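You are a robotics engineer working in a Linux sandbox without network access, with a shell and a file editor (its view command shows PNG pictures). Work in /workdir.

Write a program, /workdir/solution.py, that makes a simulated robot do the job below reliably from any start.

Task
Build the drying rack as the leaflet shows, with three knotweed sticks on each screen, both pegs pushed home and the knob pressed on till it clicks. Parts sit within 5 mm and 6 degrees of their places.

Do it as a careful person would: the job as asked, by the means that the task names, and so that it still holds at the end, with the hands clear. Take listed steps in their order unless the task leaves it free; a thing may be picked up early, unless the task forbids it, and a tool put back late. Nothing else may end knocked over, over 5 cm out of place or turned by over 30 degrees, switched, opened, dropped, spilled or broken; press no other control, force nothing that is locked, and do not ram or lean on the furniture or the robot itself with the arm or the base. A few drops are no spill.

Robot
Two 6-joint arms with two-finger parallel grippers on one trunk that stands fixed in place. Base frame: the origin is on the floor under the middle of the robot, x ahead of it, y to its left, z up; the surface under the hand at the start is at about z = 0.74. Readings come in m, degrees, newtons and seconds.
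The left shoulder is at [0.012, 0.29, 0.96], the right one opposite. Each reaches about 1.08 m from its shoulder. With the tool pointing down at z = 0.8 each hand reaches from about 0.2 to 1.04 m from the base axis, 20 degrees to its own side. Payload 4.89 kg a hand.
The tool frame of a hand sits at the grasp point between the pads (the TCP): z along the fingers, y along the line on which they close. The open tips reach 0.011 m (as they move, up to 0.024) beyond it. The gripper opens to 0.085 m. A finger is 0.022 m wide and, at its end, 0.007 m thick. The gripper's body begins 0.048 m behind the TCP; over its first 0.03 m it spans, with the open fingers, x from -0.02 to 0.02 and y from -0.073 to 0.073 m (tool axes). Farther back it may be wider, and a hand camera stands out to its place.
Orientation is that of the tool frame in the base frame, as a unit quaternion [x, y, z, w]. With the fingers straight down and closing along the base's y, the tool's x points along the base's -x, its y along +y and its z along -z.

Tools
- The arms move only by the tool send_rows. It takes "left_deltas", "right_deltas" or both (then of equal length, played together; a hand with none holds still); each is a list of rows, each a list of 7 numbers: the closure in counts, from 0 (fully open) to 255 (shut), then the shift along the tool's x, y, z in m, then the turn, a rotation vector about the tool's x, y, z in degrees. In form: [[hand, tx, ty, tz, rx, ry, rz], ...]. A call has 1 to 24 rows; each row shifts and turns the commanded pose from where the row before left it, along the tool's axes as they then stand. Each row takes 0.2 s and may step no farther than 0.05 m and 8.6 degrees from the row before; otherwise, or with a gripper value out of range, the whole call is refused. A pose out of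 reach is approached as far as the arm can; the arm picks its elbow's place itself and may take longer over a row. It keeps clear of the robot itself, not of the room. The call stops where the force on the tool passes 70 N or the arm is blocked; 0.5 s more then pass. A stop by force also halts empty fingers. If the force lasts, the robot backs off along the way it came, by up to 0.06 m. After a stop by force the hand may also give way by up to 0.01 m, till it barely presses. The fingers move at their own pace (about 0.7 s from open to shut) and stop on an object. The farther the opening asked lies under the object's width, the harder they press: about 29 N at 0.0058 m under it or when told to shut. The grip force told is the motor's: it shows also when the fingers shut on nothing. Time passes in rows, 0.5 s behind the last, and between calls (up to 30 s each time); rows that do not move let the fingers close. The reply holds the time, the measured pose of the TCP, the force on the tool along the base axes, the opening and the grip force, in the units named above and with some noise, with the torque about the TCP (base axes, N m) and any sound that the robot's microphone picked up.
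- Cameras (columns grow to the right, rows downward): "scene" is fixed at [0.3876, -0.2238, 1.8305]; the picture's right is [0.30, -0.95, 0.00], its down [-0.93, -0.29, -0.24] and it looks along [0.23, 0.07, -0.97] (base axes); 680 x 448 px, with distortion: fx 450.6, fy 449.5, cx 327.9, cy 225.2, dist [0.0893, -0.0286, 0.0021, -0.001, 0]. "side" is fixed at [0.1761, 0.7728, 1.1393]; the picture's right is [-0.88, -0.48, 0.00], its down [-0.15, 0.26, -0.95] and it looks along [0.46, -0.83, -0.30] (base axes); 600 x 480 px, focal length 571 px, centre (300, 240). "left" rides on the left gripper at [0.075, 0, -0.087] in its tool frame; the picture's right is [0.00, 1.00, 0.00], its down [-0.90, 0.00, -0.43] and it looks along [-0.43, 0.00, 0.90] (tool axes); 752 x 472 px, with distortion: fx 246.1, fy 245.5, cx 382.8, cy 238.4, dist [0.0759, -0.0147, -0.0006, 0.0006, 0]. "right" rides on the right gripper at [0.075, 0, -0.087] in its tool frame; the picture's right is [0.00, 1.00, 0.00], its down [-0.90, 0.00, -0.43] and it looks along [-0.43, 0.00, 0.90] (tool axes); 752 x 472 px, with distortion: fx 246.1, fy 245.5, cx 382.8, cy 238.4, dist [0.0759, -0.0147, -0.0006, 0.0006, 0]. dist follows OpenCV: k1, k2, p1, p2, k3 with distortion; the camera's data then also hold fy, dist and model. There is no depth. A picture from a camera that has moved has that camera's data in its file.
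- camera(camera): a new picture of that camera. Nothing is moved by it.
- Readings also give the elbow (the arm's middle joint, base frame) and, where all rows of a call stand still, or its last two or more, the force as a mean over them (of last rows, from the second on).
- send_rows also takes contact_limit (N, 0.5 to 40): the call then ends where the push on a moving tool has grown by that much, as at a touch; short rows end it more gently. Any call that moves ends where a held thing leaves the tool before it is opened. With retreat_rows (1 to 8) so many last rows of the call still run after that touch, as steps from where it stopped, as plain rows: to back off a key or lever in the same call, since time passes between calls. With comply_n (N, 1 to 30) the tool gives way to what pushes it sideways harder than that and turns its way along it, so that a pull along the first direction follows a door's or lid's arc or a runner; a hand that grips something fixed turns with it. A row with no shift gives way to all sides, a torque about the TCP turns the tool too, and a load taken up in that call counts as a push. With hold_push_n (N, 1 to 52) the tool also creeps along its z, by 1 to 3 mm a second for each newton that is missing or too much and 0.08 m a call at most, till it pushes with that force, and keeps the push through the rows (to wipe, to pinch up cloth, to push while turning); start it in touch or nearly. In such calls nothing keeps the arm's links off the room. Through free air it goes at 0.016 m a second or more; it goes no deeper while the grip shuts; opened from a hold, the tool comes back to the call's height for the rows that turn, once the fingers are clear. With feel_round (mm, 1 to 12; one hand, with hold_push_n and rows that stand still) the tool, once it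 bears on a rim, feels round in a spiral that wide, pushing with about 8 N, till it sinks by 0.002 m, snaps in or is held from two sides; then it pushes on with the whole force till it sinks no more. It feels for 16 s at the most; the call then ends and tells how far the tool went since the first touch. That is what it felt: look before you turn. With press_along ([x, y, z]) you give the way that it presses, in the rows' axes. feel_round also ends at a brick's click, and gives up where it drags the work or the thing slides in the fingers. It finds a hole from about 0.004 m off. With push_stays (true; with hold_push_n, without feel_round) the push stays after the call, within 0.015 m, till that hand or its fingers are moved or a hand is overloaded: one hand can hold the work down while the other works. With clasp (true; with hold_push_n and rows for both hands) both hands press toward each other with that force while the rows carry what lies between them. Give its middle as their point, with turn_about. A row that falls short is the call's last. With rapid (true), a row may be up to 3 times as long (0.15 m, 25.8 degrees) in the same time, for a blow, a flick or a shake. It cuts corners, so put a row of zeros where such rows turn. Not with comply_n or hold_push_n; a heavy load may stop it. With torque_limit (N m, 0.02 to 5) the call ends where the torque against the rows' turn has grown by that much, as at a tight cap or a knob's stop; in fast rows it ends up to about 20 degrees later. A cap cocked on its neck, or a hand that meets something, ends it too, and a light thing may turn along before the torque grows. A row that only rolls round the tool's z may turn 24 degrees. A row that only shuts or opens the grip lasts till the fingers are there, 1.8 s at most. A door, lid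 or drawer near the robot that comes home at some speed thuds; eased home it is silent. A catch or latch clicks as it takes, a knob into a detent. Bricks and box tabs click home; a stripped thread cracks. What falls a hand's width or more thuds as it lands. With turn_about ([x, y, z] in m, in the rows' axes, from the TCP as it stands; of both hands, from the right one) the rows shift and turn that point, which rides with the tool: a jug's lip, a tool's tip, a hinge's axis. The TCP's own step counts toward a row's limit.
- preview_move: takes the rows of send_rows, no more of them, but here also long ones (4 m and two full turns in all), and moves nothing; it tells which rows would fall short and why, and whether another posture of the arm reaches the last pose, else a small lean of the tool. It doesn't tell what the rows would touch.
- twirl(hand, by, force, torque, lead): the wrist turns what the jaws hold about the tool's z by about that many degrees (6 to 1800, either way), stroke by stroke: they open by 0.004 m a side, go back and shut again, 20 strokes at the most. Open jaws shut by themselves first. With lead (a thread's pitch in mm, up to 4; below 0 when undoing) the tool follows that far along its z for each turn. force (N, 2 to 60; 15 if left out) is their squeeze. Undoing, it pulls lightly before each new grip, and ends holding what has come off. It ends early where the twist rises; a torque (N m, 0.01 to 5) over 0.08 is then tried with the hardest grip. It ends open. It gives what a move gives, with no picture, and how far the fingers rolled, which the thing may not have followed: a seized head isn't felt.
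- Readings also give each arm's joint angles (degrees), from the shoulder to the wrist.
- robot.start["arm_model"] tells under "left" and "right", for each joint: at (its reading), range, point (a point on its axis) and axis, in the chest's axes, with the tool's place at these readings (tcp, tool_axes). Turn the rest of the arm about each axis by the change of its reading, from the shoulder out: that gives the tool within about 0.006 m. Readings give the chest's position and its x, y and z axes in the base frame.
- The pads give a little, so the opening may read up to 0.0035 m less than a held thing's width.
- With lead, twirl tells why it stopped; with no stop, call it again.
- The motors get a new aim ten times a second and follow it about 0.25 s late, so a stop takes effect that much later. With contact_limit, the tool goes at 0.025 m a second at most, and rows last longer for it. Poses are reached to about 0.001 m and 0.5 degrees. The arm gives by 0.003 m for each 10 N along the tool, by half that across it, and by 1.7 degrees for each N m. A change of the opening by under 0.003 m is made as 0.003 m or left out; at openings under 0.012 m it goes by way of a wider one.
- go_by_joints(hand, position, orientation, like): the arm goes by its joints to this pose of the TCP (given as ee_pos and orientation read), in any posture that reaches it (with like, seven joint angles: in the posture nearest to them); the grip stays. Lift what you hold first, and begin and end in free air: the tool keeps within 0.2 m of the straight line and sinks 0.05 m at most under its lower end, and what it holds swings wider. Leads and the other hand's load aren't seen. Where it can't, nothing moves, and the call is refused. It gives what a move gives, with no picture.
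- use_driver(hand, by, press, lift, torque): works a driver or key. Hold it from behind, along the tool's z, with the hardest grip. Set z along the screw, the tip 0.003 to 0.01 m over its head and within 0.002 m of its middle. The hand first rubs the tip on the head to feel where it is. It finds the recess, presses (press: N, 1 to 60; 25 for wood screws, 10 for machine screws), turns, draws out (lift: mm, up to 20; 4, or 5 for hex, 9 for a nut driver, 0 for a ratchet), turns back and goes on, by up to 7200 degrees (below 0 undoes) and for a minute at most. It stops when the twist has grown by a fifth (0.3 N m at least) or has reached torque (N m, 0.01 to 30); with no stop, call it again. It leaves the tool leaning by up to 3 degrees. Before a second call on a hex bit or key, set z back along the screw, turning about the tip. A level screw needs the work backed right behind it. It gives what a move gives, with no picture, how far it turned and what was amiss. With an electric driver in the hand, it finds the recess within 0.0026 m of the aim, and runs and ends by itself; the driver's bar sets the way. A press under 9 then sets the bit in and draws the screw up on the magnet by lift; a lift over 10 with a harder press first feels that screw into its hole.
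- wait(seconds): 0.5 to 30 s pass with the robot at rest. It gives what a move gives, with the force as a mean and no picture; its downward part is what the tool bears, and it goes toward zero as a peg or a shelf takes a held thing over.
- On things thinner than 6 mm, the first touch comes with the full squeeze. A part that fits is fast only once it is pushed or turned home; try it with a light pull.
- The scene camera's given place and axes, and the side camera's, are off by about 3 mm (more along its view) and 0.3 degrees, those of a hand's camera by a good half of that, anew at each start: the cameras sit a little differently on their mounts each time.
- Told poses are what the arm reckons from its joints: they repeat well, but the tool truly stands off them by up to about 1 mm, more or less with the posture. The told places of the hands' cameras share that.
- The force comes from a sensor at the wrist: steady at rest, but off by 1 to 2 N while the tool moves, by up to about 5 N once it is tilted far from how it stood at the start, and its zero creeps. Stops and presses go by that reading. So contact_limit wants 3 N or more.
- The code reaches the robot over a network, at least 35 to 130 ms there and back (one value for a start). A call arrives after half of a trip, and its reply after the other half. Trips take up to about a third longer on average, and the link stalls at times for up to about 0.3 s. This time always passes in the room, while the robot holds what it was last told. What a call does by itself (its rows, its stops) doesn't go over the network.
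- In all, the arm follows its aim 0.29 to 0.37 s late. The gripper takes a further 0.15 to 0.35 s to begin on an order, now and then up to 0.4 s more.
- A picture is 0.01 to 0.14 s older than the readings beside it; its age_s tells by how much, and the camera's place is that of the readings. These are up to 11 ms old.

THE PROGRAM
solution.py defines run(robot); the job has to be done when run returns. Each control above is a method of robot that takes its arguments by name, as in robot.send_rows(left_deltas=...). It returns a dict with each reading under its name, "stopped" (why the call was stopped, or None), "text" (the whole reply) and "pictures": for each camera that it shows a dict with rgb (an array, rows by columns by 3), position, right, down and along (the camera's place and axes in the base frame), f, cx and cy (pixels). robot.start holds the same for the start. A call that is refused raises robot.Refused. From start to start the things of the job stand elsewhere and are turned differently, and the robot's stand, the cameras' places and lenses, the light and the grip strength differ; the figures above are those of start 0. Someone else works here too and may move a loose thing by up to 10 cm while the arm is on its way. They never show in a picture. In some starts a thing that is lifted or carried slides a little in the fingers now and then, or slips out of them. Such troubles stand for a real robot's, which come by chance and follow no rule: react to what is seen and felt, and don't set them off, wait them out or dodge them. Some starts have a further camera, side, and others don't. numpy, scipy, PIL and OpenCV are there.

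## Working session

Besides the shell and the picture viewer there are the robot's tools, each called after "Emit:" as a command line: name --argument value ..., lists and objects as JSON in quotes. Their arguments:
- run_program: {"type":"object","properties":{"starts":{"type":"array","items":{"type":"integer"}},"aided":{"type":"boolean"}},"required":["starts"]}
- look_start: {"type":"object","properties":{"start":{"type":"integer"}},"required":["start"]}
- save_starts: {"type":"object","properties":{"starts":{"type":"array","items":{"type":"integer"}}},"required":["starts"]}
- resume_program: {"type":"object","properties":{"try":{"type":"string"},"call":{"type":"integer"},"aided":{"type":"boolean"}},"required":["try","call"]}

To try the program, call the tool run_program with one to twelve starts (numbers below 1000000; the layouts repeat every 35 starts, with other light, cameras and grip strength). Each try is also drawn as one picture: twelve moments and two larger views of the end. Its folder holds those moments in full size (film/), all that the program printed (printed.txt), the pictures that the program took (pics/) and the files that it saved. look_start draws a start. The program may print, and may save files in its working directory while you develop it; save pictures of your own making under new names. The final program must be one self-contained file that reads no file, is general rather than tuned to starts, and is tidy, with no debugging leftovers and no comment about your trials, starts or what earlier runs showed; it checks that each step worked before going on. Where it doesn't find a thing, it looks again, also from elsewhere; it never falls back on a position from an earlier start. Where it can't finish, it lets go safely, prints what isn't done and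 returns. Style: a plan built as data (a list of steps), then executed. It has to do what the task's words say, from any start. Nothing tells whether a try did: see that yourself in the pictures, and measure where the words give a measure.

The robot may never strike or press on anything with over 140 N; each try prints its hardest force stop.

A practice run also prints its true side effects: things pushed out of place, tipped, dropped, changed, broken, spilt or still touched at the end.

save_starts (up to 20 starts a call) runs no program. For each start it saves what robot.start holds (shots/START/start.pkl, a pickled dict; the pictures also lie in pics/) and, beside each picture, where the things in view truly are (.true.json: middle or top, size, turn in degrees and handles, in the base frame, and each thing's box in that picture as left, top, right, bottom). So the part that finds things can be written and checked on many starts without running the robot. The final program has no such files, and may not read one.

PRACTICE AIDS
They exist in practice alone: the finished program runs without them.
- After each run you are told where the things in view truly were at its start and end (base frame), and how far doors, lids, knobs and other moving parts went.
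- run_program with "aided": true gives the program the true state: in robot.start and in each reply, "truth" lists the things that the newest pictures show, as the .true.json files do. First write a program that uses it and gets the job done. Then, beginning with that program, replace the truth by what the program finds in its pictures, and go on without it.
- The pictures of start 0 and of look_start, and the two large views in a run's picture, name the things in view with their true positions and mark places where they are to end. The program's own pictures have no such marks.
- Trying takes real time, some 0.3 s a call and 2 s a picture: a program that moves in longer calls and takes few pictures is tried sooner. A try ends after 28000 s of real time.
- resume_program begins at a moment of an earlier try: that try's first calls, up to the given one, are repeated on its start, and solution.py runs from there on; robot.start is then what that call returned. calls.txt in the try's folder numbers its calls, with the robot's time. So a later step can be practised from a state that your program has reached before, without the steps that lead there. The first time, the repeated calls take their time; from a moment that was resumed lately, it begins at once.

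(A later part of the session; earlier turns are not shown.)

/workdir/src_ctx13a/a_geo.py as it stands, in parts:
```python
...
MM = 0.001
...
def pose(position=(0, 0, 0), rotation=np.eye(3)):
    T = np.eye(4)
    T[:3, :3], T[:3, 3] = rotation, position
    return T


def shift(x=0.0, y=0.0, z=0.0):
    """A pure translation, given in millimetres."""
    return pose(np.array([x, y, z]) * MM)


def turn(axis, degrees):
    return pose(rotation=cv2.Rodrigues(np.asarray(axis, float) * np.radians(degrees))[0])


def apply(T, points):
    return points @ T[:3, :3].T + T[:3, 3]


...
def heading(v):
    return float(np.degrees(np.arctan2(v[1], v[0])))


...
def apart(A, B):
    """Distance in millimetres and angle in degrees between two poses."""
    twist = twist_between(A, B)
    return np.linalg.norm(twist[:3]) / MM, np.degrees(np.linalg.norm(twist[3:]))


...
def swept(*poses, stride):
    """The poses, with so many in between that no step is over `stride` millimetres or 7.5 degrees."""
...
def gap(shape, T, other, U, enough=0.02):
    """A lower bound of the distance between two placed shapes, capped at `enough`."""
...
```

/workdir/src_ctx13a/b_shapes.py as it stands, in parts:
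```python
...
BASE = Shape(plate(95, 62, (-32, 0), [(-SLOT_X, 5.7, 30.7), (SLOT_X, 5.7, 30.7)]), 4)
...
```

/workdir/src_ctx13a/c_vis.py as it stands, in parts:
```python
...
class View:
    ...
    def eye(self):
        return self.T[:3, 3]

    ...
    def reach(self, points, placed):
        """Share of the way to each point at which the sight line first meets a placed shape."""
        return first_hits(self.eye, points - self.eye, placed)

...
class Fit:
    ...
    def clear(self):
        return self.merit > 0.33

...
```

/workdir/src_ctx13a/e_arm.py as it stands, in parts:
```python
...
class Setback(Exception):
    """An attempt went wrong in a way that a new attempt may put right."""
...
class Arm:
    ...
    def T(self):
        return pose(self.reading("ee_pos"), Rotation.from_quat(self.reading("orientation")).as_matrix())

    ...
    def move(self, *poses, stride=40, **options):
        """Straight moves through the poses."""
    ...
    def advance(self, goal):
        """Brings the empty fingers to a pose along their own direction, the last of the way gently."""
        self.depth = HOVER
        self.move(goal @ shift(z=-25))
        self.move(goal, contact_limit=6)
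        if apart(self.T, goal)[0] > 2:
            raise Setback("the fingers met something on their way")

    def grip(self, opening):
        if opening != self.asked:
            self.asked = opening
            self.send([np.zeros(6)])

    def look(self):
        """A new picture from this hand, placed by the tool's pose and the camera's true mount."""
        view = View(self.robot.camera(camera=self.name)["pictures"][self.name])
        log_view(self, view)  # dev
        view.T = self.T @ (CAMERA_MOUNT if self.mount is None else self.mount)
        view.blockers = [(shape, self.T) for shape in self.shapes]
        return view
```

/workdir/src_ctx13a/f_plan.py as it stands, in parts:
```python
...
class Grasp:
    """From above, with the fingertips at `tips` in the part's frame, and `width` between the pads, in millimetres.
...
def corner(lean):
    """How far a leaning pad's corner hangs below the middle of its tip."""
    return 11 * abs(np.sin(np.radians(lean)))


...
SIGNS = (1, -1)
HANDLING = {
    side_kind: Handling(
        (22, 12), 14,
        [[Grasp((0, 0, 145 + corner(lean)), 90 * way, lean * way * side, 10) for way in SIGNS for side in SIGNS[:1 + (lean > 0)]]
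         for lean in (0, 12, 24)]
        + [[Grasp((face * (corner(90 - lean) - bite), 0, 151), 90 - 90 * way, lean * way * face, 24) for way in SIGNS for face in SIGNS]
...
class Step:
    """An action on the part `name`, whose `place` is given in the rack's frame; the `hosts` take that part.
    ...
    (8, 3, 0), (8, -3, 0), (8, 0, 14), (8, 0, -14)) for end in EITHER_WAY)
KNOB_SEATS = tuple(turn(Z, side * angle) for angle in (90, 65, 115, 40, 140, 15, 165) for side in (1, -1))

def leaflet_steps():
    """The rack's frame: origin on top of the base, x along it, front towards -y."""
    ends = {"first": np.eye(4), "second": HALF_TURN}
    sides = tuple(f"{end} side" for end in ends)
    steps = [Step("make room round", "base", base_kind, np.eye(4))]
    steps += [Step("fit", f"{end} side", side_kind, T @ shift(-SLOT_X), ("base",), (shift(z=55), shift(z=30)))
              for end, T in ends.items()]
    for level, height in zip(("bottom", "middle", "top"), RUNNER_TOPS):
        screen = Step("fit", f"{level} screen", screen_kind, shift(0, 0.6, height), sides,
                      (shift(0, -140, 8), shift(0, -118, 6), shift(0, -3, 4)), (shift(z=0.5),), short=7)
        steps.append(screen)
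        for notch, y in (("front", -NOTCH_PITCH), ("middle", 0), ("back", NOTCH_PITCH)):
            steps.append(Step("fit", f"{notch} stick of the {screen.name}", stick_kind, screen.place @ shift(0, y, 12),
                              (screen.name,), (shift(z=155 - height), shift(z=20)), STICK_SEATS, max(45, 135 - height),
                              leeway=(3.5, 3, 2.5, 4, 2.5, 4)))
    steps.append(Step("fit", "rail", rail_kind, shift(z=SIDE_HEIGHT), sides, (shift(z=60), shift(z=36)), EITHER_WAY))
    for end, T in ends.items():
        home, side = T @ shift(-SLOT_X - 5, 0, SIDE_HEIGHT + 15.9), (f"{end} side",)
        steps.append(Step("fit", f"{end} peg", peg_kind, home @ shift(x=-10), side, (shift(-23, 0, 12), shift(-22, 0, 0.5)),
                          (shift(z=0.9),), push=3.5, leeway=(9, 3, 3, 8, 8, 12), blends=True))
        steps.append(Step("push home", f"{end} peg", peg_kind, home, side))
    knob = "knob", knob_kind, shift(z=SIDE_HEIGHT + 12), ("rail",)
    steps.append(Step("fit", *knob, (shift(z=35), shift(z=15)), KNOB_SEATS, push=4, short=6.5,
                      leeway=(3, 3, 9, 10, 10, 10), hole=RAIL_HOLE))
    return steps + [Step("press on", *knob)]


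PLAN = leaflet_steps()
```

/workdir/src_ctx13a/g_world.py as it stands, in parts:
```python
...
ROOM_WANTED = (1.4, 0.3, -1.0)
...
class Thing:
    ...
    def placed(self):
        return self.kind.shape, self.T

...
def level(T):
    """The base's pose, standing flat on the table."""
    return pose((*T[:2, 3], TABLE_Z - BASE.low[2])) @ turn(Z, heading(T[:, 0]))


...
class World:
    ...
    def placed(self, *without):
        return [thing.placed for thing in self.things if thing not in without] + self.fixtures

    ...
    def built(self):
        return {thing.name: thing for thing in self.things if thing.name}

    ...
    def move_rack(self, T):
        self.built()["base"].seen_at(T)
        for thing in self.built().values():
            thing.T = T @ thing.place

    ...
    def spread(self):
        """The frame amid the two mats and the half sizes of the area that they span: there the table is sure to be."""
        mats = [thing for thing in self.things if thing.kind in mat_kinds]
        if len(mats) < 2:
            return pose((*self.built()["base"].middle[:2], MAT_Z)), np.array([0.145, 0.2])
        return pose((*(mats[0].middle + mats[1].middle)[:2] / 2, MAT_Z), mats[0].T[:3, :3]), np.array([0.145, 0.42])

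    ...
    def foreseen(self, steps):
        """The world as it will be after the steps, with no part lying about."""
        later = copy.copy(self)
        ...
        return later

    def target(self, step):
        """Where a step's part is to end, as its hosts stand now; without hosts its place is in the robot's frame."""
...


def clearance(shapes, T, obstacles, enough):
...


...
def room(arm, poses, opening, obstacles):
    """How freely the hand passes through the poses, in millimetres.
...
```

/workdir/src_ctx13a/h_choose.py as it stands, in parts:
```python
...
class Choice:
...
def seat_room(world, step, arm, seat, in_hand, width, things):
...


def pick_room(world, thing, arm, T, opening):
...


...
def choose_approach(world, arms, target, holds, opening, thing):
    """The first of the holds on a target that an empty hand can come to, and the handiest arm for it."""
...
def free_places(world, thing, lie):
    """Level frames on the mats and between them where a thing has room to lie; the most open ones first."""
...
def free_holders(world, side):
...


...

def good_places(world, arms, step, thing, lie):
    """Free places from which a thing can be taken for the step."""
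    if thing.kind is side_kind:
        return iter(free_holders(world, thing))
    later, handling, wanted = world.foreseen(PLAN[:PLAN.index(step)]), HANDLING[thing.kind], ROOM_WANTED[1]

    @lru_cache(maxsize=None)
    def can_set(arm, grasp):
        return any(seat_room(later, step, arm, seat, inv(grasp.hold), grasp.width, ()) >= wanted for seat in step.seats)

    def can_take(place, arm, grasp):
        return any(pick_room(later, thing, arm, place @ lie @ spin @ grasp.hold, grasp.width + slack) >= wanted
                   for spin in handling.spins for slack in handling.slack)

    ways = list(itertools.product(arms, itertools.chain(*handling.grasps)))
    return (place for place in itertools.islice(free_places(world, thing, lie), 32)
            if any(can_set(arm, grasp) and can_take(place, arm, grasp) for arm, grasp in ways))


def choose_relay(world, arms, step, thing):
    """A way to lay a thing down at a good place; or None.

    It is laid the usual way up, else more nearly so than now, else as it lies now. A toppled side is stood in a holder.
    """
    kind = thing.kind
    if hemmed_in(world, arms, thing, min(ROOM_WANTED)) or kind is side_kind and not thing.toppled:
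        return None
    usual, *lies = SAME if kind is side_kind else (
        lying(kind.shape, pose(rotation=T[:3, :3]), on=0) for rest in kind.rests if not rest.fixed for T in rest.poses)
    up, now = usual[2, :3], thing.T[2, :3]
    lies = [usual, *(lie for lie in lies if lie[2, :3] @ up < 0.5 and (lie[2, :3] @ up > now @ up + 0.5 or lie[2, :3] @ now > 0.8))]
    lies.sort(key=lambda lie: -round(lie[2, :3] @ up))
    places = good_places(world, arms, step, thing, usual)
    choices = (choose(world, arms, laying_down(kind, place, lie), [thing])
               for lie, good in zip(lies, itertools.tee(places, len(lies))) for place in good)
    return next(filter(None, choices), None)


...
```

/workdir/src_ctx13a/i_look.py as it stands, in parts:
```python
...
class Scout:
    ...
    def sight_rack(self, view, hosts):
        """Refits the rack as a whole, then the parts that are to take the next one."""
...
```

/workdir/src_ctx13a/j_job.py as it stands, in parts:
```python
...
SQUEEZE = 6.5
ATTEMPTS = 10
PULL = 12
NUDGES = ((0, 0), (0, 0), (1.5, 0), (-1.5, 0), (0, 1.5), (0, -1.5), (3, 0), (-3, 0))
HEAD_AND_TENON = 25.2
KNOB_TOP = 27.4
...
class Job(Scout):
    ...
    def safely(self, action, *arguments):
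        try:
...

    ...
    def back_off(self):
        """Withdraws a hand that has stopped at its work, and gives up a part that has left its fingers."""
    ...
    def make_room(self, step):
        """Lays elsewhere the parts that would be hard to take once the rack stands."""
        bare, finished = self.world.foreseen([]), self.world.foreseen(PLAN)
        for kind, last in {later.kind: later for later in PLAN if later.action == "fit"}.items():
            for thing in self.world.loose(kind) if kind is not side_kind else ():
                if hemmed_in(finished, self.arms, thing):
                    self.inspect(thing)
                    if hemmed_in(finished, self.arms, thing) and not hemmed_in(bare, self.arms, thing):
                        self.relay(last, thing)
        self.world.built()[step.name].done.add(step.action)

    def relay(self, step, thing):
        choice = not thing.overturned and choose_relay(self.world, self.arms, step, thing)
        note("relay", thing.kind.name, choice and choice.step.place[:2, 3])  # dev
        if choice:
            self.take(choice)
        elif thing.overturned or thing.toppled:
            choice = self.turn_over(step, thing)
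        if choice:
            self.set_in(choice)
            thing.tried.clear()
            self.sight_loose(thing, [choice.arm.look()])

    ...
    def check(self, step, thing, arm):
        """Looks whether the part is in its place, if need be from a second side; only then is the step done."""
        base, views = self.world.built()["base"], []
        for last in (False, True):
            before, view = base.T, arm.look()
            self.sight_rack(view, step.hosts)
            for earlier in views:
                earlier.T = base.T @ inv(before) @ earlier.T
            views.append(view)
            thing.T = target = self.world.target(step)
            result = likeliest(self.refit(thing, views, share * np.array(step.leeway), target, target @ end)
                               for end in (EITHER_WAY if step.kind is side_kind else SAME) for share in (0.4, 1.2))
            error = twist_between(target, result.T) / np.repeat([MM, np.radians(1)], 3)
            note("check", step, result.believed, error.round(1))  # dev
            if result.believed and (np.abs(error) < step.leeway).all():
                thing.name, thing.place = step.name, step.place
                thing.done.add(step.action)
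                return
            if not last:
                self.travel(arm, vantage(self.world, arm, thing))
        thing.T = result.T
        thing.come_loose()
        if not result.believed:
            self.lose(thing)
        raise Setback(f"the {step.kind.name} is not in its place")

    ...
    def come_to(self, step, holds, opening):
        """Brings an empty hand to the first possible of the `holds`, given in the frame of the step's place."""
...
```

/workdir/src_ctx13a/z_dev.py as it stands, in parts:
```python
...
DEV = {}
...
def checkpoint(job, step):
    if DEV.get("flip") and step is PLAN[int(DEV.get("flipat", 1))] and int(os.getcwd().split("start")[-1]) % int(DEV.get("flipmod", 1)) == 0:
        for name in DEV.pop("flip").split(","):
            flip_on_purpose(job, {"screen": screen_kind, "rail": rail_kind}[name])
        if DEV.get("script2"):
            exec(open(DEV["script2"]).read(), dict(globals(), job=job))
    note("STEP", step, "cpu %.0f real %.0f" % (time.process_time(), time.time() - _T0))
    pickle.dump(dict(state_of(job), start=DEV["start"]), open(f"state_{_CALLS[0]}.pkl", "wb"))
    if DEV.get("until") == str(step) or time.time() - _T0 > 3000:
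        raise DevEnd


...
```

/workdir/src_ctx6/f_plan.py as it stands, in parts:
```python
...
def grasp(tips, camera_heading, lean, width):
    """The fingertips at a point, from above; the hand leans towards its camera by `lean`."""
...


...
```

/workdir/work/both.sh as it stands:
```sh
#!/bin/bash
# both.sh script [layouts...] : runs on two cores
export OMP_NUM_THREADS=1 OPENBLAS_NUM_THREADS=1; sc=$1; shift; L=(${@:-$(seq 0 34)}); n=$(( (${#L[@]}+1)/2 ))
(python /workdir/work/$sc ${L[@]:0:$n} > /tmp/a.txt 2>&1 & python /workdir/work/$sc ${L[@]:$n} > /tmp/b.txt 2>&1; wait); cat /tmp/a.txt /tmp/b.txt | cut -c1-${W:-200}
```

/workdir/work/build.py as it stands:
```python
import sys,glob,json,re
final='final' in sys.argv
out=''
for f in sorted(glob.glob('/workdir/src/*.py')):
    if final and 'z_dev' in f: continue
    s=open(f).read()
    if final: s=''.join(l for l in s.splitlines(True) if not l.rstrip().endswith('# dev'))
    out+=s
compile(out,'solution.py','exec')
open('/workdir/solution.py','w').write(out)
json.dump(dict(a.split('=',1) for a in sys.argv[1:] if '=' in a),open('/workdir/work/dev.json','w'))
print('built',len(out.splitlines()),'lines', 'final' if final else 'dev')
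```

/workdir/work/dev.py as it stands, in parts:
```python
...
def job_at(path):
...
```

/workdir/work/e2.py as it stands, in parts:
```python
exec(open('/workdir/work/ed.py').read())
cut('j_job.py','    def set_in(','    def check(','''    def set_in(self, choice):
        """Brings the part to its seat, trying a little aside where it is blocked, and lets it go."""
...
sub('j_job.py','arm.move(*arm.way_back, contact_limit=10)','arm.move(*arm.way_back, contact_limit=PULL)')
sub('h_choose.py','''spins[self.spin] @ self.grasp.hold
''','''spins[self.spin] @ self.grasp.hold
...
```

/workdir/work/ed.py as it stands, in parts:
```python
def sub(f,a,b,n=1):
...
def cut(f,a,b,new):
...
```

```bash
cd /workdir && cat > /tmp/e.py <<'E'
exec(open('/workdir/work/ed.py').read())
sub('f_plan.py','''KNOB_SEATS = ''','''END_WALL = 22.9
BASE_HOLDS = [Grasp((end * (95 - END_WALL / 2), along, corner(lean) - 4.5), camera, lean, END_WALL).hold
              for lean in (0, 10, -10) for along in (0, 14, -14) for end in SIGNS for camera in (90, -90)]
KNOB_SEATS = ''')
sub('f_plan.py','''Step("make room round", "base", base_kind, np.eye(4))]''','''Step("make room round", "base", base_kind, np.eye(4), ("base",))]''')
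cut('h_choose.py','def good_places(','def choose_relay(','''def can_set(world, step, arm, grasp):
    return any(seat_room(world, step, arm, seat, inv(grasp.hold), grasp.width, ()) >= ROOM_WANTED[1] for seat in step.seats)


def good_places(world, arms, step, thing, lie):
    """Free places from which a thing can be taken for the step."""
    if thing.kind is side_kind:
        return iter(free_holders(world, thing))
    later, handling = world.foreseen(PLAN[:PLAN.index(step)]), HANDLING[thing.kind]
    settable = lru_cache(maxsize=None)(partial(can_set, later, step))

    def can_take(place, arm, grasp):
        return any(pick_room(later, thing, arm, place @ lie @ spin @ grasp.hold, grasp.width + slack) >= ROOM_WANTED[1]
                   for spin in handling.spins for slack in handling.slack)

    ways = list(itertools.product(arms, itertools.chain(*handling.grasps)))
    return (place for place in itertools.islice(free_places(world, thing, lie), 32)
            if any(settable(arm, grasp) and can_take(place, arm, grasp) for arm, grasp in ways))


def can_build(world, arms, T):
    """Whether every part could be set in with the base standing at T."""
    moved = copy.copy(world)
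    moved.things = [replace(thing, T=T) if thing.kind is base_kind else thing for thing in world.things]
    stages = ((moved.foreseen(PLAN[:k]), step) for k, step in enumerate(PLAN) if step.action == "fit")
    return all(any(can_set(later, step, arm, grasp) for grasp in itertools.chain(*HANDLING[step.kind].grasps) for arm in arms)
               for later, step in stages)


def choose_slide(world, arms, arm, hold):
    """The shortest slide towards the table's middle that takes the base, over free ground, well within reach."""
    base, others = world.built()["base"], world.placed(*world.built().values())
    inward = heading(world.spread()[0][:3, 3] - base.middle)
    for distance, swing in itertools.product((25, 45, 70, 100), (0, 35, -35, 70, -70)):
        slide = pose(distance * MM * turn(Z, inward + swing)[:3, 0])
        path = swept(base.T, slide @ base.T, stride=10)[1:]
        if (all(clearance([BASE], shift(z=1) @ T, others, MM) > 0 for T in path)
                and room(arm, [T @ hold for T in path], END_WALL, others) > 0
                and all(can_build(world, arms, T) for T in (path[-2], path[-1]))):
            return slide
    raise Setback("the base cannot be brought within reach")


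''')
sub('j_job.py','''PULL = 12
''','''PULL = 12
CLOSE_CALL = 0.6
''')
sub('j_job.py','''        """Lays elsewhere the parts that would be hard to take once the rack stands."""
''','''        """Sees that the base is within reach, and lays elsewhere the parts that would be hard to take once the rack stands."""
        if self.setbacks[step] < ATTEMPTS / 2 and not can_build(self.world, self.arms, self.world.target(step)):
            self.slide_base(step)
''')
sub('j_job.py','''    def relay(self, step, thing):
''','''    def slide_base(self, step):
        """Grips the base's end, with one fingertip in an empty slot, and draws it over the table."""
        base, arm, goal = self.come_to(step, BASE_HOLDS, END_WALL + 4.5)
        slide = choose_slide(self.world, self.arms, arm, inv(base.T) @ goal)
        wanted = slide @ base.T
        note("slide", (slide[:3, 3] * 1000).round())  # dev
        arm.advance(goal)
        arm.grip(END_WALL - SQUEEZE)
        if abs(arm.opening - END_WALL) < 3.5:
            arm.move(slide @ goal, contact_limit=PULL)
            self.world.move_rack(level(arm.T @ inv(goal) @ base.T))
        arm.grip(END_WALL + 4.5)
        self.back_off()
        self.sight_rack(arm.look(), step.hosts)
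        if apart(base.T, wanted)[0] > 8:
            raise Setback("the base has not come along")

    def relay(self, step, thing):
''')
sub('j_job.py','''"""Looks whether the part is in its place, if need be from a second side; only then is the step done."""''','''"""Looks whether the part is in its place, in doubt also from a second side; only then is the step done."""''')
sub('j_job.py','''if result.believed and (np.abs(error) < step.leeway).all():''','''if result.believed and (np.abs(error) / step.leeway).max() < (1 if last else CLOSE_CALL):''')
E
python /tmp/e.py && cat > work/q5.py <<'E'
exec(open('/workdir/work/dev.py').read())
os.chdir('/tmp')
def note(*a): pass
for s in map(int,sys.argv[1:]):
    job=job_at(f'/workdir/work/lay/{s}.pkl'); w=job.world; b=w.built()['base']; T0=b.T
    t=time.time(); out=[f'{s} nominal {can_build(w,job.arms,b.T)} {time.time()-t:.1f}s']
    rng=np.random.default_rng(s); n=0
    for _ in range(200):
        d,a=rng.uniform(40,100),rng.uniform(0,360); T=pose(d*MM*turn(Z,a)[:3,0])@T0
        if clearance([BASE],shift(z=1)@T,w.placed(b),3*MM)<=0.5*MM: continue
        b.T=T; t=time.time(); ok=can_build(w,job.arms,T); r=f'| {d:.0f}@{a:.0f} '+('ok' if ok else 'NO')
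        if not ok:
            try:
                arm,hold=choose_approach(w,job.arms,T,BASE_HOLDS,END_WALL+4.5,b); r+=f' h{[k for k,h in enumerate(BASE_HOLDS) if h is hold][0]}'
                r+=f' {(choose_slide(w,job.arms,arm,hold)[:2,3]*1000).round().tolist()}'
            except Setback as e: r+=' FAIL'
            r+=f' {time.time()-t:.0f}s'
        out.append(r); n+=1
        if n==3: break
    print(*out,flush=True)
E
time W=220 work/both.sh q5.py
```

```text
0 nominal True 1.6s
1 nominal True 1.4s
2 nominal True 1.3s
3 nominal True 1.4s | 40@350 ok | 41@23 ok | 47@340 ok
4 nominal True 1.4s
5 nominal True 1.3s
6 nominal True 1.7s
7 nominal True 1.5s
8 nominal True 1.4s | 60@355 ok | 46@172 ok | 89@152 ok
9 nominal True 1.5s
10 nominal True 1.3s
11 nominal True 1.6s
12 nominal True 1.7s | 40@195 ok | 65@163 ok | 48@216 ok
13 nominal True 1.3s
14 nominal True 1.9s | 51@66 NO h0 [-24.0, -5.0] 9s | 43@82 ok | 40@53 NO h0 [-45.0, -4.0] 32s
15 nominal True 1.3s
16 nominal True 1.5s
17 nominal True 1.4s
18 nominal True 2.0s
19 nominal True 2.8s
20 nominal True 1.4s | 46@355 ok | 44@335 ok | 44@6 ok
21 nominal True 1.8s
22 nominal True 1.4s
23 nominal True 1.6s
24 nominal True 1.8s
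25 nominal True 1.5s
26 nominal True 1.3s
27 nominal True 2.1s
28 nominal True 1.4s
29 nominal True 1.5s
30 nominal True 1.4s
31 nominal True 1.7s
32 nominal True 1.6s
33 nominal True 1.4s
34 nominal True 1.4s | 46@142 ok | 55@148 ok | 44@150 ok
real	1m28.386s
user	2m8.826s
sys	0m0.165s
```

```bash
cd /workdir && cat > work/q6.py <<'E'
exec(open('/workdir/work/dev.py').read())
for s in range(35):
    job=job_at(f'/workdir/work/lay/{s}.pkl'); w=job.world; b=w.built()['base']
    g=sorted((round(gap(BASE,shift(z=1)@b.T,t.kind.shape,t.T,0.1)/MM),t.kind.name) for t in w.things if t is not b)[:4]
    print(s,g,round(gap(BASE,shift(z=1)@b.T,*w.fixtures[0],0.1)/MM,1),(apply(inv(w.spread()[0]),b.middle)[:2]*1000).round(),round(heading(b.T[:,0])))
E
python work/q6.py; sed -n 181,192p src/a_geo.py
```

```text
0 [(23, 'mat'), (30, 'stick'), (33, 'screen'), (35, 'mat')] 0.2 [81.  2.] -96
1 [(20, 'stick'), (29, 'mat'), (35, 'stick'), (47, 'stick')] 0.3 [67. 18.] -174
2 [(21, 'mat'), (32, 'screen'), (38, 'screen'), (39, 'stick')] -0.7 [25. 13.] -93
3 [(22, 'stick'), (28, 'mat'), (31, 'mat'), (40, 'leaflet')] 0.7 [65. -3.] -88
4 [(27, 'stick'), (30, 'mat'), (32, 'leaflet'), (33, 'mat')] 0.2 [97. -4.] -94
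5 [(32, 'screen'), (36, 'mat'), (45, 'mat'), (46, 'screen')] -0.5 [79. -3.] -92
6 [(18, 'leaflet'), (24, 'mat'), (33, 'screen'), (58, 'mat')] -0.9 [101.  14.] -92
7 [(16, 'mat'), (27, 'stick'), (30, 'screen'), (34, 'stick')] 0.0 [ 48. -25.] 159
8 [(21, 'mat'), (32, 'stick'), (37, 'stick'), (40, 'stick')] 0.6 [ 43. -38.] 172
9 [(23, 'mat'), (25, 'stick'), (26, 'mat'), (38, 'screen')] -0.4 [31. -5.] -99
10 [(15, 'leaflet'), (17, 'mat'), (25, 'stick'), (31, 'screen')] -0.1 [111.  16.] -93
11 [(24, 'stick'), (27, 'mat'), (37, 'screen'), (45, 'screen')] -1.7 [70.  7.] -90
12 [(21, 'screen'), (27, 'leaflet'), (33, 'mat'), (38, 'mat')] 1.2 [117.  -6.] -86
13 [(21, 'mat'), (30, 'leaflet'), (33, 'stick'), (34, 'screen')] -0.9 [ 53. -23.] -154
14 [(19, 'mat'), (30, 'stick'), (35, 'stick'), (40, 'leaflet')] 0.5 [105. -22.] -86
15 [(19, 'mat'), (22, 'stick'), (29, 'screen'), (53, 'mat')] -0.5 [66. 10.] -98
16 [(20, 'mat'), (21, 'knob'), (33, 'stick'), (36, 'stick')] -1.1 [ 49. -40.] -174
17 [(18, 'stick'), (20, 'mat'), (37, 'screen'), (40, 'stick')] 0.3 [74.  9.] -87
18 [(17, 'mat'), (24, 'leaflet'), (29, 'mat'), (33, 'screen')] 0.1 [61.  3.] -156
19 [(29, 'leaflet'), (29, 'stick'), (33, 'mat'), (45, 'mat')] -0.3 [110. -12.] -91
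20 [(16, 'stick'), (22, 'mat'), (33, 'mat'), (35, 'screen')] 0.6 [64. -1.] -100
21 [(28, 'stick'), (37, 'screen'), (41, 'leaflet'), (49, 'mat')] -0.7 [54. -5.] 177
22 [(23, 'mat'), (35, 'screen'), (39, 'stick'), (50, 'stick')] 0.0 [59. 19.] 166
23 [(24, 'stick'), (26, 'mat'), (36, 'screen'), (38, 'stick')] -0.3 [71.  3.] -89
24 [(23, 'mat'), (32, 'screen'), (37, 'screen'), (39, 'mat')] -0.5 [69.  3.] -88
25 [(31, 'leaflet'), (31, 'stick'), (41, 'screen'), (49, 'mat')] 0.1 [74.  8.] 176
26 [(16, 'stick'), (31, 'mat'), (43, 'mat'), (43, 'screen')] -0.2 [91.  1.] -94
27 [(20, 'stick'), (24, 'stick'), (30, 'mat'), (33, 'leaflet')] 0.3 [94.  3.] -92
28 [(14, 'stick'), (18, 'mat'), (23, 'screen'), (36, 'stick')] -0.7 [77.  5.] -90
29 [(31, 'stick'), (39, 'stick'), (48, 'mat'), (50, 'mat')] -0.7 [80. -4.] -90
30 [(32, 'stick'), (35, 'mat'), (38, 'mat'), (44, 'screen')] -0.5 [73. -3.] -90
31 [(21, 'stick'), (24, 'mat'), (38, 'mat'), (39, 'screen')] 0.2 [72.  2.] -90
32 [(20, 'leaflet'), (24, 'mat'), (30, 'stick'), (32, 'screen')] 0.4 [101.  12.] -94
33 [(13, 'mat'), (18, 'mat'), (20, 'leaflet'), (22, 'stick')] -0.2 [ 79. -10.] -120
34 [(17, 'stick'), (25, 'stick'), (37, 'mat'), (38, 'stick')] 0.7 [67.  3.] -90
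def gap(shape, T, other, U, enough=0.02):
    """A lower bound of the distance between two placed shapes, capped at `enough`."""
    least = enough
    if np.linalg.norm(apply(T, shape.middle) - apply(U, other.middle)) < shape.radius + other.radius + enough:
        for a, b, into in ((shape, other, inv(U) @ T), (other, shape, inv(T) @ U)):
            points = apply(into, a.skeleton)
            points = points[b.box_distance(points) < least]
            if len(points):
                least = min(least, b.distances(points).min())
    return least
```

```bash
cd /workdir && sed -i 's/T0=b.T/T0=b.T=level(b.T)/; s/rng.uniform(40,100)/rng.uniform(30,100)/; s/range(200)/range(400)/; s/if n==3: break/if n==4: break/' work/q5.py && time W=220 work/both.sh q5.py
```

```text
0 nominal True 1.5s | 33@6 ok | 32@45 ok | 57@320 ok | 46@224 ok
1 nominal True 1.3s | 40@342 ok | 52@152 ok | 68@10 ok | 51@163 ok
2 nominal True 1.3s | 43@20 ok | 54@184 ok | 52@333 ok | 44@318 ok
3 nominal True 1.3s | 30@350 ok | 32@255 ok | 31@23 ok | 30@123 ok
4 nominal True 1.2s | 43@166 ok | 38@141 ok | 46@28 ok | 36@232 ok
5 nominal True 1.4s | 34@138 ok | 59@16 ok | 33@360 ok | 60@351 ok
6 nominal True 1.5s | 34@306 ok | 43@179 ok | 83@194 ok | 40@158 ok
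7 nominal True 1.4s | 86@168 ok | 48@160 ok | 32@185 ok | 74@185 ok
8 nominal True 1.4s | 53@355 ok | 37@172 ok | 87@152 ok | 31@65 ok
9 nominal True 1.4s | 32@157 ok | 30@299 ok | 80@200 ok | 85@194 ok
10 nominal True 1.5s | 40@268 ok | 53@244 ok | 46@276 ok | 35@294 ok
11 nominal True 1.5s | 72@10 ok | 40@334 ok | 35@47 ok | 40@284 ok
12 nominal True 1.7s | 30@195 ok | 59@163 ok | 35@337 ok | 31@340 ok
13 nominal True 1.3s | 35@341 ok | 36@158 ok | 87@147 ok | 87@179 ok
14 nominal True 1.8s | 41@11 NO h1 [-45.0, 4.0] 36s | 43@66 NO h0 [-25.0, -4.0] 9s | 33@82 NO h0 [-25.0, -3.0] 10s | 34@335 NO h1 [-24.0, 6.0] 9s
15 nominal True 1.3s | 55@212 ok | 47@288 ok | 48@242 ok | 32@278 ok
16 nominal True 1.4s | 74@8 ok | 40@351 ok | 56@21 ok | 75@2 ok
17 nominal True 1.3s | 48@217 ok | 42@166 ok | 70@163 ok | 74@173 ok
18 nominal True 1.9s | 75@208 ok | 39@225 ok | 56@198 ok | 73@198 ok
19 nominal True 2.7s | 33@32 ok | 34@298 ok | 34@230 ok | 37@23 ok
20 nominal True 1.4s | 37@355 ok | 51@26 ok | 34@291 ok | 35@335 ok
21 nominal True 1.6s | 44@242 ok | 48@170 ok | 81@179 ok | 31@69 ok
22 nominal True 1.3s | 36@235 ok | 62@356 ok | 90@301 ok | 34@200 ok
23 nominal True 1.3s | 80@169 ok | 34@164 ok | 31@236 ok | 41@179 ok
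24 nominal True 1.8s | 34@258 ok | 52@317 ok | 40@295 ok | 37@35 ok
25 nominal True 1.5s | 45@132 ok | 30@70 ok | 38@81 ok | 40@195 ok
26 nominal True 1.4s | 35@257 ok | 54@326 ok | 47@330 ok | 81@336 ok
27 nominal True 1.9s | 31@72 ok | 32@124 ok | 38@320 ok | 30@358 ok
28 nominal True 1.3s | 36@265 ok | 39@348 ok | 43@311 ok | 35@248 ok
29 nominal True 1.3s | 34@182 ok | 39@7 ok | 58@137 ok | 32@86 ok
30 nominal True 1.4s | 47@154 ok | 36@213 ok | 58@213 ok | 41@215 ok
31 nominal True 1.4s | 31@303 ok | 47@223 ok | 32@153 ok | 34@226 ok
32 nominal True 1.4s | 41@206 ok | 88@165 ok | 31@165 ok | 51@270 ok
33 nominal True 1.4s | 44@186 ok | 84@185 ok | 82@170 ok | 80@167 ok
34 nominal True 1.3s | 30@314 ok | 36@112 ok | 50@260 ok | 31@308 ok
real	3m11.249s
user	5m20.082s
sys	0m0.138s
```

```bash
cd /workdir && python work/build.py "until=fit the top screen"
```

```text
built 2551 lines dev
```

Emit:
run_program --starts '[609,611]'

```text
start 609: the program ran to its end; ended at 480 s after 256 calls; force stops 0; side effects: none; picture: runs/037_start609/film.png
truly, at the start (base frame, m): drying rack base middle [0.819, -0.027, 0.756], turned -87.0 degrees; rack side middle [0.625, -0.41, 0.848], turned -86.0 degrees; rack side middle [0.774, -0.391, 0.848], turned 94.0 degrees; top rail middle [0.694, -0.326, 0.755], turned 4.0 degrees; peeled knotweed stick middle [0.562, -0.225, 0.757], turned -86.0 degrees; peeled knotweed stick middle [0.635, -0.121, 0.748], turned 175.0 degrees; peeled knotweed stick middle [0.624, -0.221, 0.757], turned -86.0 degrees; peeled knotweed stick middle [0.655, -0.218, 0.757], turned -86.0 degrees; peeled knotweed stick middle [0.686, -0.216, 0.757], turned -86.0 degrees; peeled knotweed stick middle [0.717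, -0.214, 0.757], turned -86.0 degrees; peeled knotweed stick middle [0.748, -0.212, 0.757], turned -86.0 degrees; peeled knotweed stick middle [0.718, -0.085, 0.748], turned 100.0 degrees; peeled knotweed stick middle [0.912, -0.327, 0.748], turned 51.0 degrees; slatted screen middle [0.593, 0.034, 0.751], turned 17.0 degrees; slatted screen middle [0.805, 0.207, 0.76], turned -89.0 degrees; slatted screen middle [0.804, 0.36, 0.76], turned -89.0 degrees
truly, at the end (base frame, m): drying rack base middle [0.819, -0.027, 0.756], turned -87.0 degrees; rack side middle [0.823, -0.089, 0.846], turned 94.0 degrees; rack side middle [0.816, 0.035, 0.846], turned -86.0 degrees; top rail middle [0.694, -0.326, 0.755], turned 4.0 degrees; peeled knotweed stick middle [0.854, -0.025, 0.8], turned -86.0 degrees; peeled knotweed stick middle [0.787, -0.028, 0.8], turned 93.0 degrees; peeled knotweed stick middle [0.624, -0.221, 0.757], turned -86.0 degrees; peeled knotweed stick middle [0.654, -0.218, 0.757], turned -86.0 degrees; peeled knotweed stick middle [0.82, -0.027, 0.842], turned -86.0 degrees; peeled knotweed stick middle [0.716, -0.214, 0.757], turned -86.0 degrees; peeled knotweed stick middle [0.854, -0.025, 0.842], turned -87.0 degrees; peeled knotweed stick middle [0.786, -0.029, 0.842], turned -87.0 degrees; peeled knotweed stick middle [0.82, -0.026, 0.8], turned 94.0 degrees; slatted screen middle [0.807, -0.028, 0.841], turned -86.0 degrees; slatted screen middle [0.808, -0.028, 0.799], turned -87.0 degrees; slatted screen middle [0.804, 0.36, 0.76], turned -89.0 degrees

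start 611: the program ran to its end; ended at 413 s after 229 calls; force stops 0; side effects: none; picture: runs/037_start611/film.png
truly, at the start (base frame, m): drying rack base middle [0.756, -0.099, 0.756], turned 6.0 degrees; rack side middle [0.635, -0.444, 0.848], turned -90.0 degrees; rack side middle [0.785, -0.436, 0.848], turned 90.0 degrees; top rail middle [0.71, -0.365, 0.755], turned 0.0 degrees; peeled knotweed stick middle [0.534, -0.151, 0.748], turned -85.0 degrees; peeled knotweed stick middle [0.616, -0.255, 0.757], turned -90.0 degrees; peeled knotweed stick middle [0.647, -0.255, 0.757], turned -90.0 degrees; peeled knotweed stick middle [0.678, -0.255, 0.757], turned -90.0 degrees; peeled knotweed stick middle [0.709, -0.255, 0.757], turned -90.0 degrees; peeled knotweed stick middle [0.74, -0.255, 0.757], turned -90.0 degrees; peeled knotweed stick middle [0.771, -0.255, 0.757], turned -90.0 degrees; peeled knotweed stick middle [0.802, -0.255, 0.757], turned -90.0 degrees; peeled knotweed stick middle [0.898, -0.293, 0.748], turned -87.0 degrees; slatted screen middle [0.593, 0.137, 0.76], turned -172.0 degrees; slatted screen middle [0.774, 0.141, 0.76], turned -89.0 degrees; slatted screen middle [0.866, 0.307, 0.759], turned -83.0 degrees
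truly, at the end (base frame, m): drying rack base middle [0.756, -0.099, 0.756], turned 6.0 degrees; rack side middle [0.694, -0.106, 0.846], turned 6.0 degrees; rack side middle [0.818, -0.093, 0.846], turned -174.0 degrees; top rail middle [0.71, -0.365, 0.755], turned 0.0 degrees; peeled knotweed stick middle [0.753, -0.066, 0.8], turned -174.0 degrees; peeled knotweed stick middle [0.756, -0.101, 0.8], turned 6.0 degrees; peeled knotweed stick middle [0.756, -0.1, 0.842], turned 6.0 degrees; peeled knotweed stick middle [0.759, -0.133, 0.842], turned 6.0 degrees; peeled knotweed stick middle [0.709, -0.255, 0.757], turned -90.0 degrees; peeled knotweed stick middle [0.74, -0.255, 0.757], turned -90.0 degrees; peeled knotweed stick middle [0.771, -0.255, 0.757], turned -90.0 degrees; peeled knotweed stick middle [0.759, -0.134, 0.8], turned -175.0 degrees; peeled knotweed stick middle [0.752, -0.066, 0.842], turned -174.0 degrees; slatted screen middle [0.755, -0.088, 0.799], turned -174.0 degrees; slatted screen middle [0.755, -0.088, 0.841], turned -174.0 degrees; slatted screen middle [0.866, 0.307, 0.759], turned -83.0 degrees
```

```bash
cd /workdir && python - <<'E'
exec(open('/workdir/work/ed.py').read())
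sub('z_dev.py','''    note("STEP", step,''','''    if DEV.get("hook"):
        exec(open(DEV["hook"]).read(), dict(globals(), job=job, step=step, G=globals()))
    note("STEP", step,''')
E
cat > work/h_slide.py <<'E'
start=int(os.getcwd().split("start")[-1])
when={644:1,679:2}.get(start,-1)
if step is PLAN[when] and when>0 and not DEV.get('slid'):
    DEV['slid']=1
    keep=G['choose_slide']
    G['choose_slide']=lambda *a: shift(26,34) if start==644 else shift(30,-8)
    note("SLIDE ON PURPOSE")
    job.safely(job.slide_base,PLAN[0]); job.safely(job.back_off)
    G['choose_slide']=keep
    DEV['redo']=1
    raise_=job.world.built()['base'].done.clear()
    job.safely(job.make_room,PLAN[0])
if step.kind is stick_kind and start not in (644,679):
    G.setdefault('_way',G['way'])
    k=PLAN.index(step); n=DEV.setdefault('n',Counter()); n[k]+=1
    off=(3.8 if (k+start)%4<2 else -3.8) if n[k]==1 and (k+start)%2==0 else 0
    if off: note("OFFSET ON PURPOSE",off)
    W=G['_way']
    G['way']=(lambda W,off: lambda world,st,seat,in_hand: W(world,st,shift(x=off)@seat,in_hand) if st.kind is stick_kind and st.action=='fit' and DEV['job'].carrying else W(world,st,seat,in_hand))(W,off)
E
python work/build.py "until=fit the top screen" hook=/workdir/work/h_slide.py
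```

```text
built 2553 lines dev
```

Emit:
run_program --starts '[644,679,612,613]'

```text
start 644: the program ran to its end; ended at 513 s after 280 calls; force stops 0; side effects: none; picture: runs/038_start644/film.png
truly, at the start (base frame, m): drying rack base middle [0.819, -0.027, 0.756], turned -87.0 degrees; rack side middle [0.625, -0.41, 0.848], turned -86.0 degrees; rack side middle [0.775, -0.391, 0.848], turned 94.0 degrees; top rail middle [0.695, -0.326, 0.755], turned 4.0 degrees; peeled knotweed stick middle [0.562, -0.225, 0.757], turned -86.0 degrees; peeled knotweed stick middle [0.635, -0.121, 0.748], turned 175.0 degrees; peeled knotweed stick middle [0.624, -0.22, 0.757], turned -86.0 degrees; peeled knotweed stick middle [0.655, -0.218, 0.757], turned -86.0 degrees; peeled knotweed stick middle [0.686, -0.216, 0.757], turned -86.0 degrees; peeled knotweed stick middle [0.717, -0.214, 0.757], turned -86.0 degrees; peeled knotweed stick middle [0.748, -0.211, 0.757], turned -86.0 degrees; peeled knotweed stick middle [0.718, -0.085, 0.748], turned 100.0 degrees; peeled knotweed stick middle [0.912, -0.326, 0.748], turned 51.0 degrees; slatted screen middle [0.593, 0.035, 0.751], turned 17.0 degrees; slatted screen middle [0.805, 0.207, 0.76], turned -89.0 degrees; slatted screen middle [0.804, 0.36, 0.76], turned -89.0 degrees
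truly, at the end (base frame, m): drying rack base middle [0.802, 0.001, 0.756], turned -87.0 degrees; rack side middle [0.806, -0.061, 0.846], turned 93.0 degrees; rack side middle [0.799, 0.063, 0.846], turned -87.0 degrees; top rail middle [0.695, -0.326, 0.755], turned 4.0 degrees; peeled knotweed stick middle [0.769, -0.001, 0.842], turned -87.0 degrees; peeled knotweed stick middle [0.768, 0.0, 0.8], turned 93.0 degrees; peeled knotweed stick middle [0.624, -0.22, 0.757], turned -86.0 degrees; peeled knotweed stick middle [0.655, -0.218, 0.757], turned -86.0 degrees; peeled knotweed stick middle [0.686, -0.216, 0.757], turned -86.0 degrees; peeled knotweed stick middle [0.836, 0.004, 0.842], turned -87.0 degrees; peeled knotweed stick middle [0.803, 0.001, 0.842], turned -87.0 degrees; peeled knotweed stick middle [0.803, 0.001, 0.8], turned 93.0 degrees; peeled knotweed stick middle [0.837, 0.003, 0.8], turned 93.0 degrees; slatted screen middle [0.79, 0.001, 0.841], turned -87.0 degrees; slatted screen middle [0.791, 0.001, 0.799], turned -87.0 degrees; slatted screen middle [0.804, 0.36, 0.76], turned -89.0 degrees

start 679: the program ran to its end; ended at 507 s after 295 calls; force stops 0; side effects: none; picture: runs/038_start679/film.png
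truly, at the start (base frame, m): drying rack base middle [0.819, -0.027, 0.756], turned -87.0 degrees; rack side middle [0.625, -0.41, 0.848], turned -86.0 degrees; rack side middle [0.775, -0.391, 0.848], turned 94.0 degrees; top rail middle [0.695, -0.326, 0.755], turned 4.0 degrees; peeled knotweed stick middle [0.562, -0.225, 0.757], turned -86.0 degrees; peeled knotweed stick middle [0.635, -0.121, 0.748], turned 175.0 degrees; peeled knotweed stick middle [0.624, -0.22, 0.757], turned -86.0 degrees; peeled knotweed stick middle [0.655, -0.218, 0.757], turned -86.0 degrees; peeled knotweed stick middle [0.686, -0.216, 0.757], turned -86.0 degrees; peeled knotweed stick middle [0.717, -0.214, 0.757], turned -86.0 degrees; peeled knotweed stick middle [0.748, -0.211, 0.757], turned -86.0 degrees; peeled knotweed stick middle [0.718, -0.085, 0.748], turned 100.0 degrees; peeled knotweed stick middle [0.912, -0.326, 0.748], turned 51.0 degrees; slatted screen middle [0.593, 0.035, 0.751], turned 17.0 degrees; slatted screen middle [0.805, 0.207, 0.76], turned -89.0 degrees; slatted screen middle [0.804, 0.36, 0.76], turned -89.0 degrees
truly, at the end (base frame, m): drying rack base middle [0.818, -0.021, 0.756], turned -86.0 degrees; rack side middle [0.823, -0.083, 0.846], turned 94.0 degrees; rack side middle [0.814, 0.04, 0.846], turned -86.0 degrees; top rail middle [0.695, -0.326, 0.755], turned 4.0 degrees; peeled knotweed stick middle [0.784, -0.024, 0.842], turned -86.0 degrees; peeled knotweed stick middle [0.785, -0.025, 0.8], turned 94.0 degrees; peeled knotweed stick middle [0.624, -0.22, 0.757], turned -86.0 degrees; peeled knotweed stick middle [0.655, -0.218, 0.757], turned -86.0 degrees; peeled knotweed stick middle [0.686, -0.216, 0.757], turned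 -86.0 degrees; peeled knotweed stick middle [0.853, -0.02, 0.842], turned -86.0 degrees; peeled knotweed stick middle [0.818, -0.022, 0.842], turned -86.0 degrees; peeled knotweed stick middle [0.819, -0.023, 0.8], turned 94.0 degrees; peeled knotweed stick middle [0.853, -0.019, 0.8], turned 94.0 degrees; slatted screen middle [0.807, -0.023, 0.841], turned -86.0 degrees; slatted screen middle [0.807, -0.022, 0.799], turned -86.0 degrees; slatted screen middle [0.804, 0.36, 0.76], turned -89.0 degrees

start 612: the program ran to its end; ended at 896 s after 459 calls; force stops 0; side effects: none; picture: runs/038_start612/film.png
truly, at the start (base frame, m): drying rack base middle [0.782, -0.145, 0.756], turned -87.0 degrees; rack side middle [0.635, -0.544, 0.848], turned -90.0 degrees; rack side middle [0.785, -0.536, 0.848], turned 90.0 degrees; top rail middle [0.71, -0.465, 0.755], turned 0.0 degrees; peeled knotweed stick middle [0.744, -0.638, 0.748], turned -57.0 degrees; peeled knotweed stick middle [0.616, -0.355, 0.757], turned -90.0 degrees; peeled knotweed stick middle [0.647, -0.355, 0.757], turned -90.0 degrees; peeled knotweed stick middle [0.633, -0.268, 0.748], turned 177.0 degrees; peeled knotweed stick middle [0.709, -0.355, 0.757], turned -90.0 degrees; peeled knotweed stick middle [0.74, -0.355, 0.757], turned -90.0 degrees; peeled knotweed stick middle [0.771, -0.355, 0.757], turned -90.0 degrees; peeled knotweed stick middle [0.879, -0.146, 0.748], turned 87.0 degrees; peeled knotweed stick middle [0.866, -0.409, 0.756], turned 3.0 degrees; slatted screen middle [0.626, 0.058, 0.76], turned -91.0 degrees; slatted screen middle [0.773, 0.055, 0.76], turned -91.0 degrees; slatted screen middle [0.865, 0.209, 0.759], turned -93.0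 degrees
truly, at the end (base frame, m): drying rack base middle [0.782, -0.145, 0.756], turned -87.0 degrees; rack side middle [0.779, -0.084, 0.846], turned -87.0 degrees; rack side middle [0.786, -0.206, 0.846], turned 93.0 degrees; top rail middle [0.71, -0.465, 0.755], turned 0.0 degrees; peeled knotweed stick middle [0.782, -0.145, 0.842], turned -87.0 degrees; peeled knotweed stick middle [0.817, -0.142, 0.8], turned -87.0 degrees; peeled knotweed stick middle [0.782, -0.145, 0.8], turned -87.0 degrees; peeled knotweed stick middle [0.748, -0.144, 0.842], turned -87.0 degrees; peeled knotweed stick middle [0.711, -0.354, 0.757], turned -90.0 degrees; peeled knotweed stick middle [0.74, -0.355, 0.757], turned -90.0 degrees; peeled knotweed stick middle [0.771, -0.355, 0.757], turned -90.0 degrees; peeled knotweed stick middle [0.748, -0.15, 0.804], turned -88.0 degrees; peeled knotweed stick middle [0.817, -0.142, 0.842], turned 94.0 degrees; slatted screen middle [0.771, -0.145, 0.841], turned -87.0 degrees; slatted screen middle [0.771, -0.146, 0.799], turned -87.0 degrees; slatted screen middle [0.865, 0.209, 0.759], turned -93.0 degrees
fit the second side: the side has slipped out of the fingers
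fit the front stick of the bottom screen: the stick is not in its place
fit the front stick of the bottom screen: the fingers met something on their way
fit the front stick of the bottom screen: no stick can be taken and set in
fit the front stick of the bottom screen: no stick can be taken and set in
fit the front stick of the middle screen: the stick is not in its place
fit the back stick of the middle screen: the stick has met something

start 613: the program ran to its end; ended at 410 s after 246 calls; force stops 0; side effects: none; picture: runs/038_start613/film.png
truly, at the start (base frame, m): drying rack base middle [0.718, -0.16, 0.756], turned 24.0 degrees; rack side middle [0.585, -0.544, 0.848], turned -90.0 degrees; rack side middle [0.735, -0.536, 0.848], turned 90.0 degrees; top rail middle [0.66, -0.465, 0.755], turned 0.0 degrees; peeled knotweed stick middle [0.495, -0.298, 0.748], turned -90.0 degrees; peeled knotweed stick middle [0.566, -0.355, 0.757], turned -90.0 degrees; peeled knotweed stick middle [0.597, -0.355, 0.757], turned -90.0 degrees; peeled knotweed stick middle [0.903, -0.439, 0.748], turned 144.0 degrees; peeled knotweed stick middle [0.659, -0.355, 0.757], turned -90.0 degrees; peeled knotweed stick middle [0.69, -0.355, 0.757], turned -90.0 degrees; peeled knotweed stick middle [0.721, -0.355, 0.757], turned -90.0 degrees; peeled knotweed stick middle [0.752, -0.355, 0.757], turned -90.0 degrees; peeled knotweed stick middle [0.783, -0.355, 0.757], turned -90.0 degrees; slatted screen middle [0.576, 0.04, 0.76], turned -92.0 degrees; slatted screen middle [0.723, 0.035, 0.76], turned -92.0 degrees; slatted screen middle [0.728, 0.188, 0.76], turned -92.0 degrees
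truly, at the end (base frame, m): drying rack base middle [0.718, -0.16, 0.756], turned 24.0 degrees; rack side middle [0.662, -0.186, 0.846], turned 24.0 degrees; rack side middle [0.775, -0.135, 0.846], turned -156.0 degrees; top rail middle [0.66, -0.465, 0.755], turned 0.0 degrees; peeled knotweed stick middle [0.495, -0.298, 0.748], turned -90.0 degrees; peeled knotweed stick middle [0.566, -0.355, 0.757], turned -90.0 degrees; peeled knotweed stick middle [0.732, -0.193, 0.842], turned -156.0 degrees; peeled knotweed stick middle [0.706, -0.131, 0.8], turned -156.0 degrees; peeled knotweed stick middle [0.659, -0.355, 0.757], turned -90.0 degrees; peeled knotweed stick middle [0.72, -0.161, 0.842], turned -156.0 degrees; peeled knotweed stick middle [0.706, -0.131, 0.842], turned -156.0 degrees; peeled knotweed stick middle [0.733, -0.192, 0.8], turned -156.0 degrees; peeled knotweed stick middle [0.721, -0.161, 0.8], turned -156.0 degrees; slatted screen middle [0.576, 0.04, 0.76], turned -92.0 degrees; slatted screen middle [0.715, -0.15, 0.799], turned -156.0 degrees; slatted screen middle [0.713, -0.15, 0.841], turned -156.0 degrees
```

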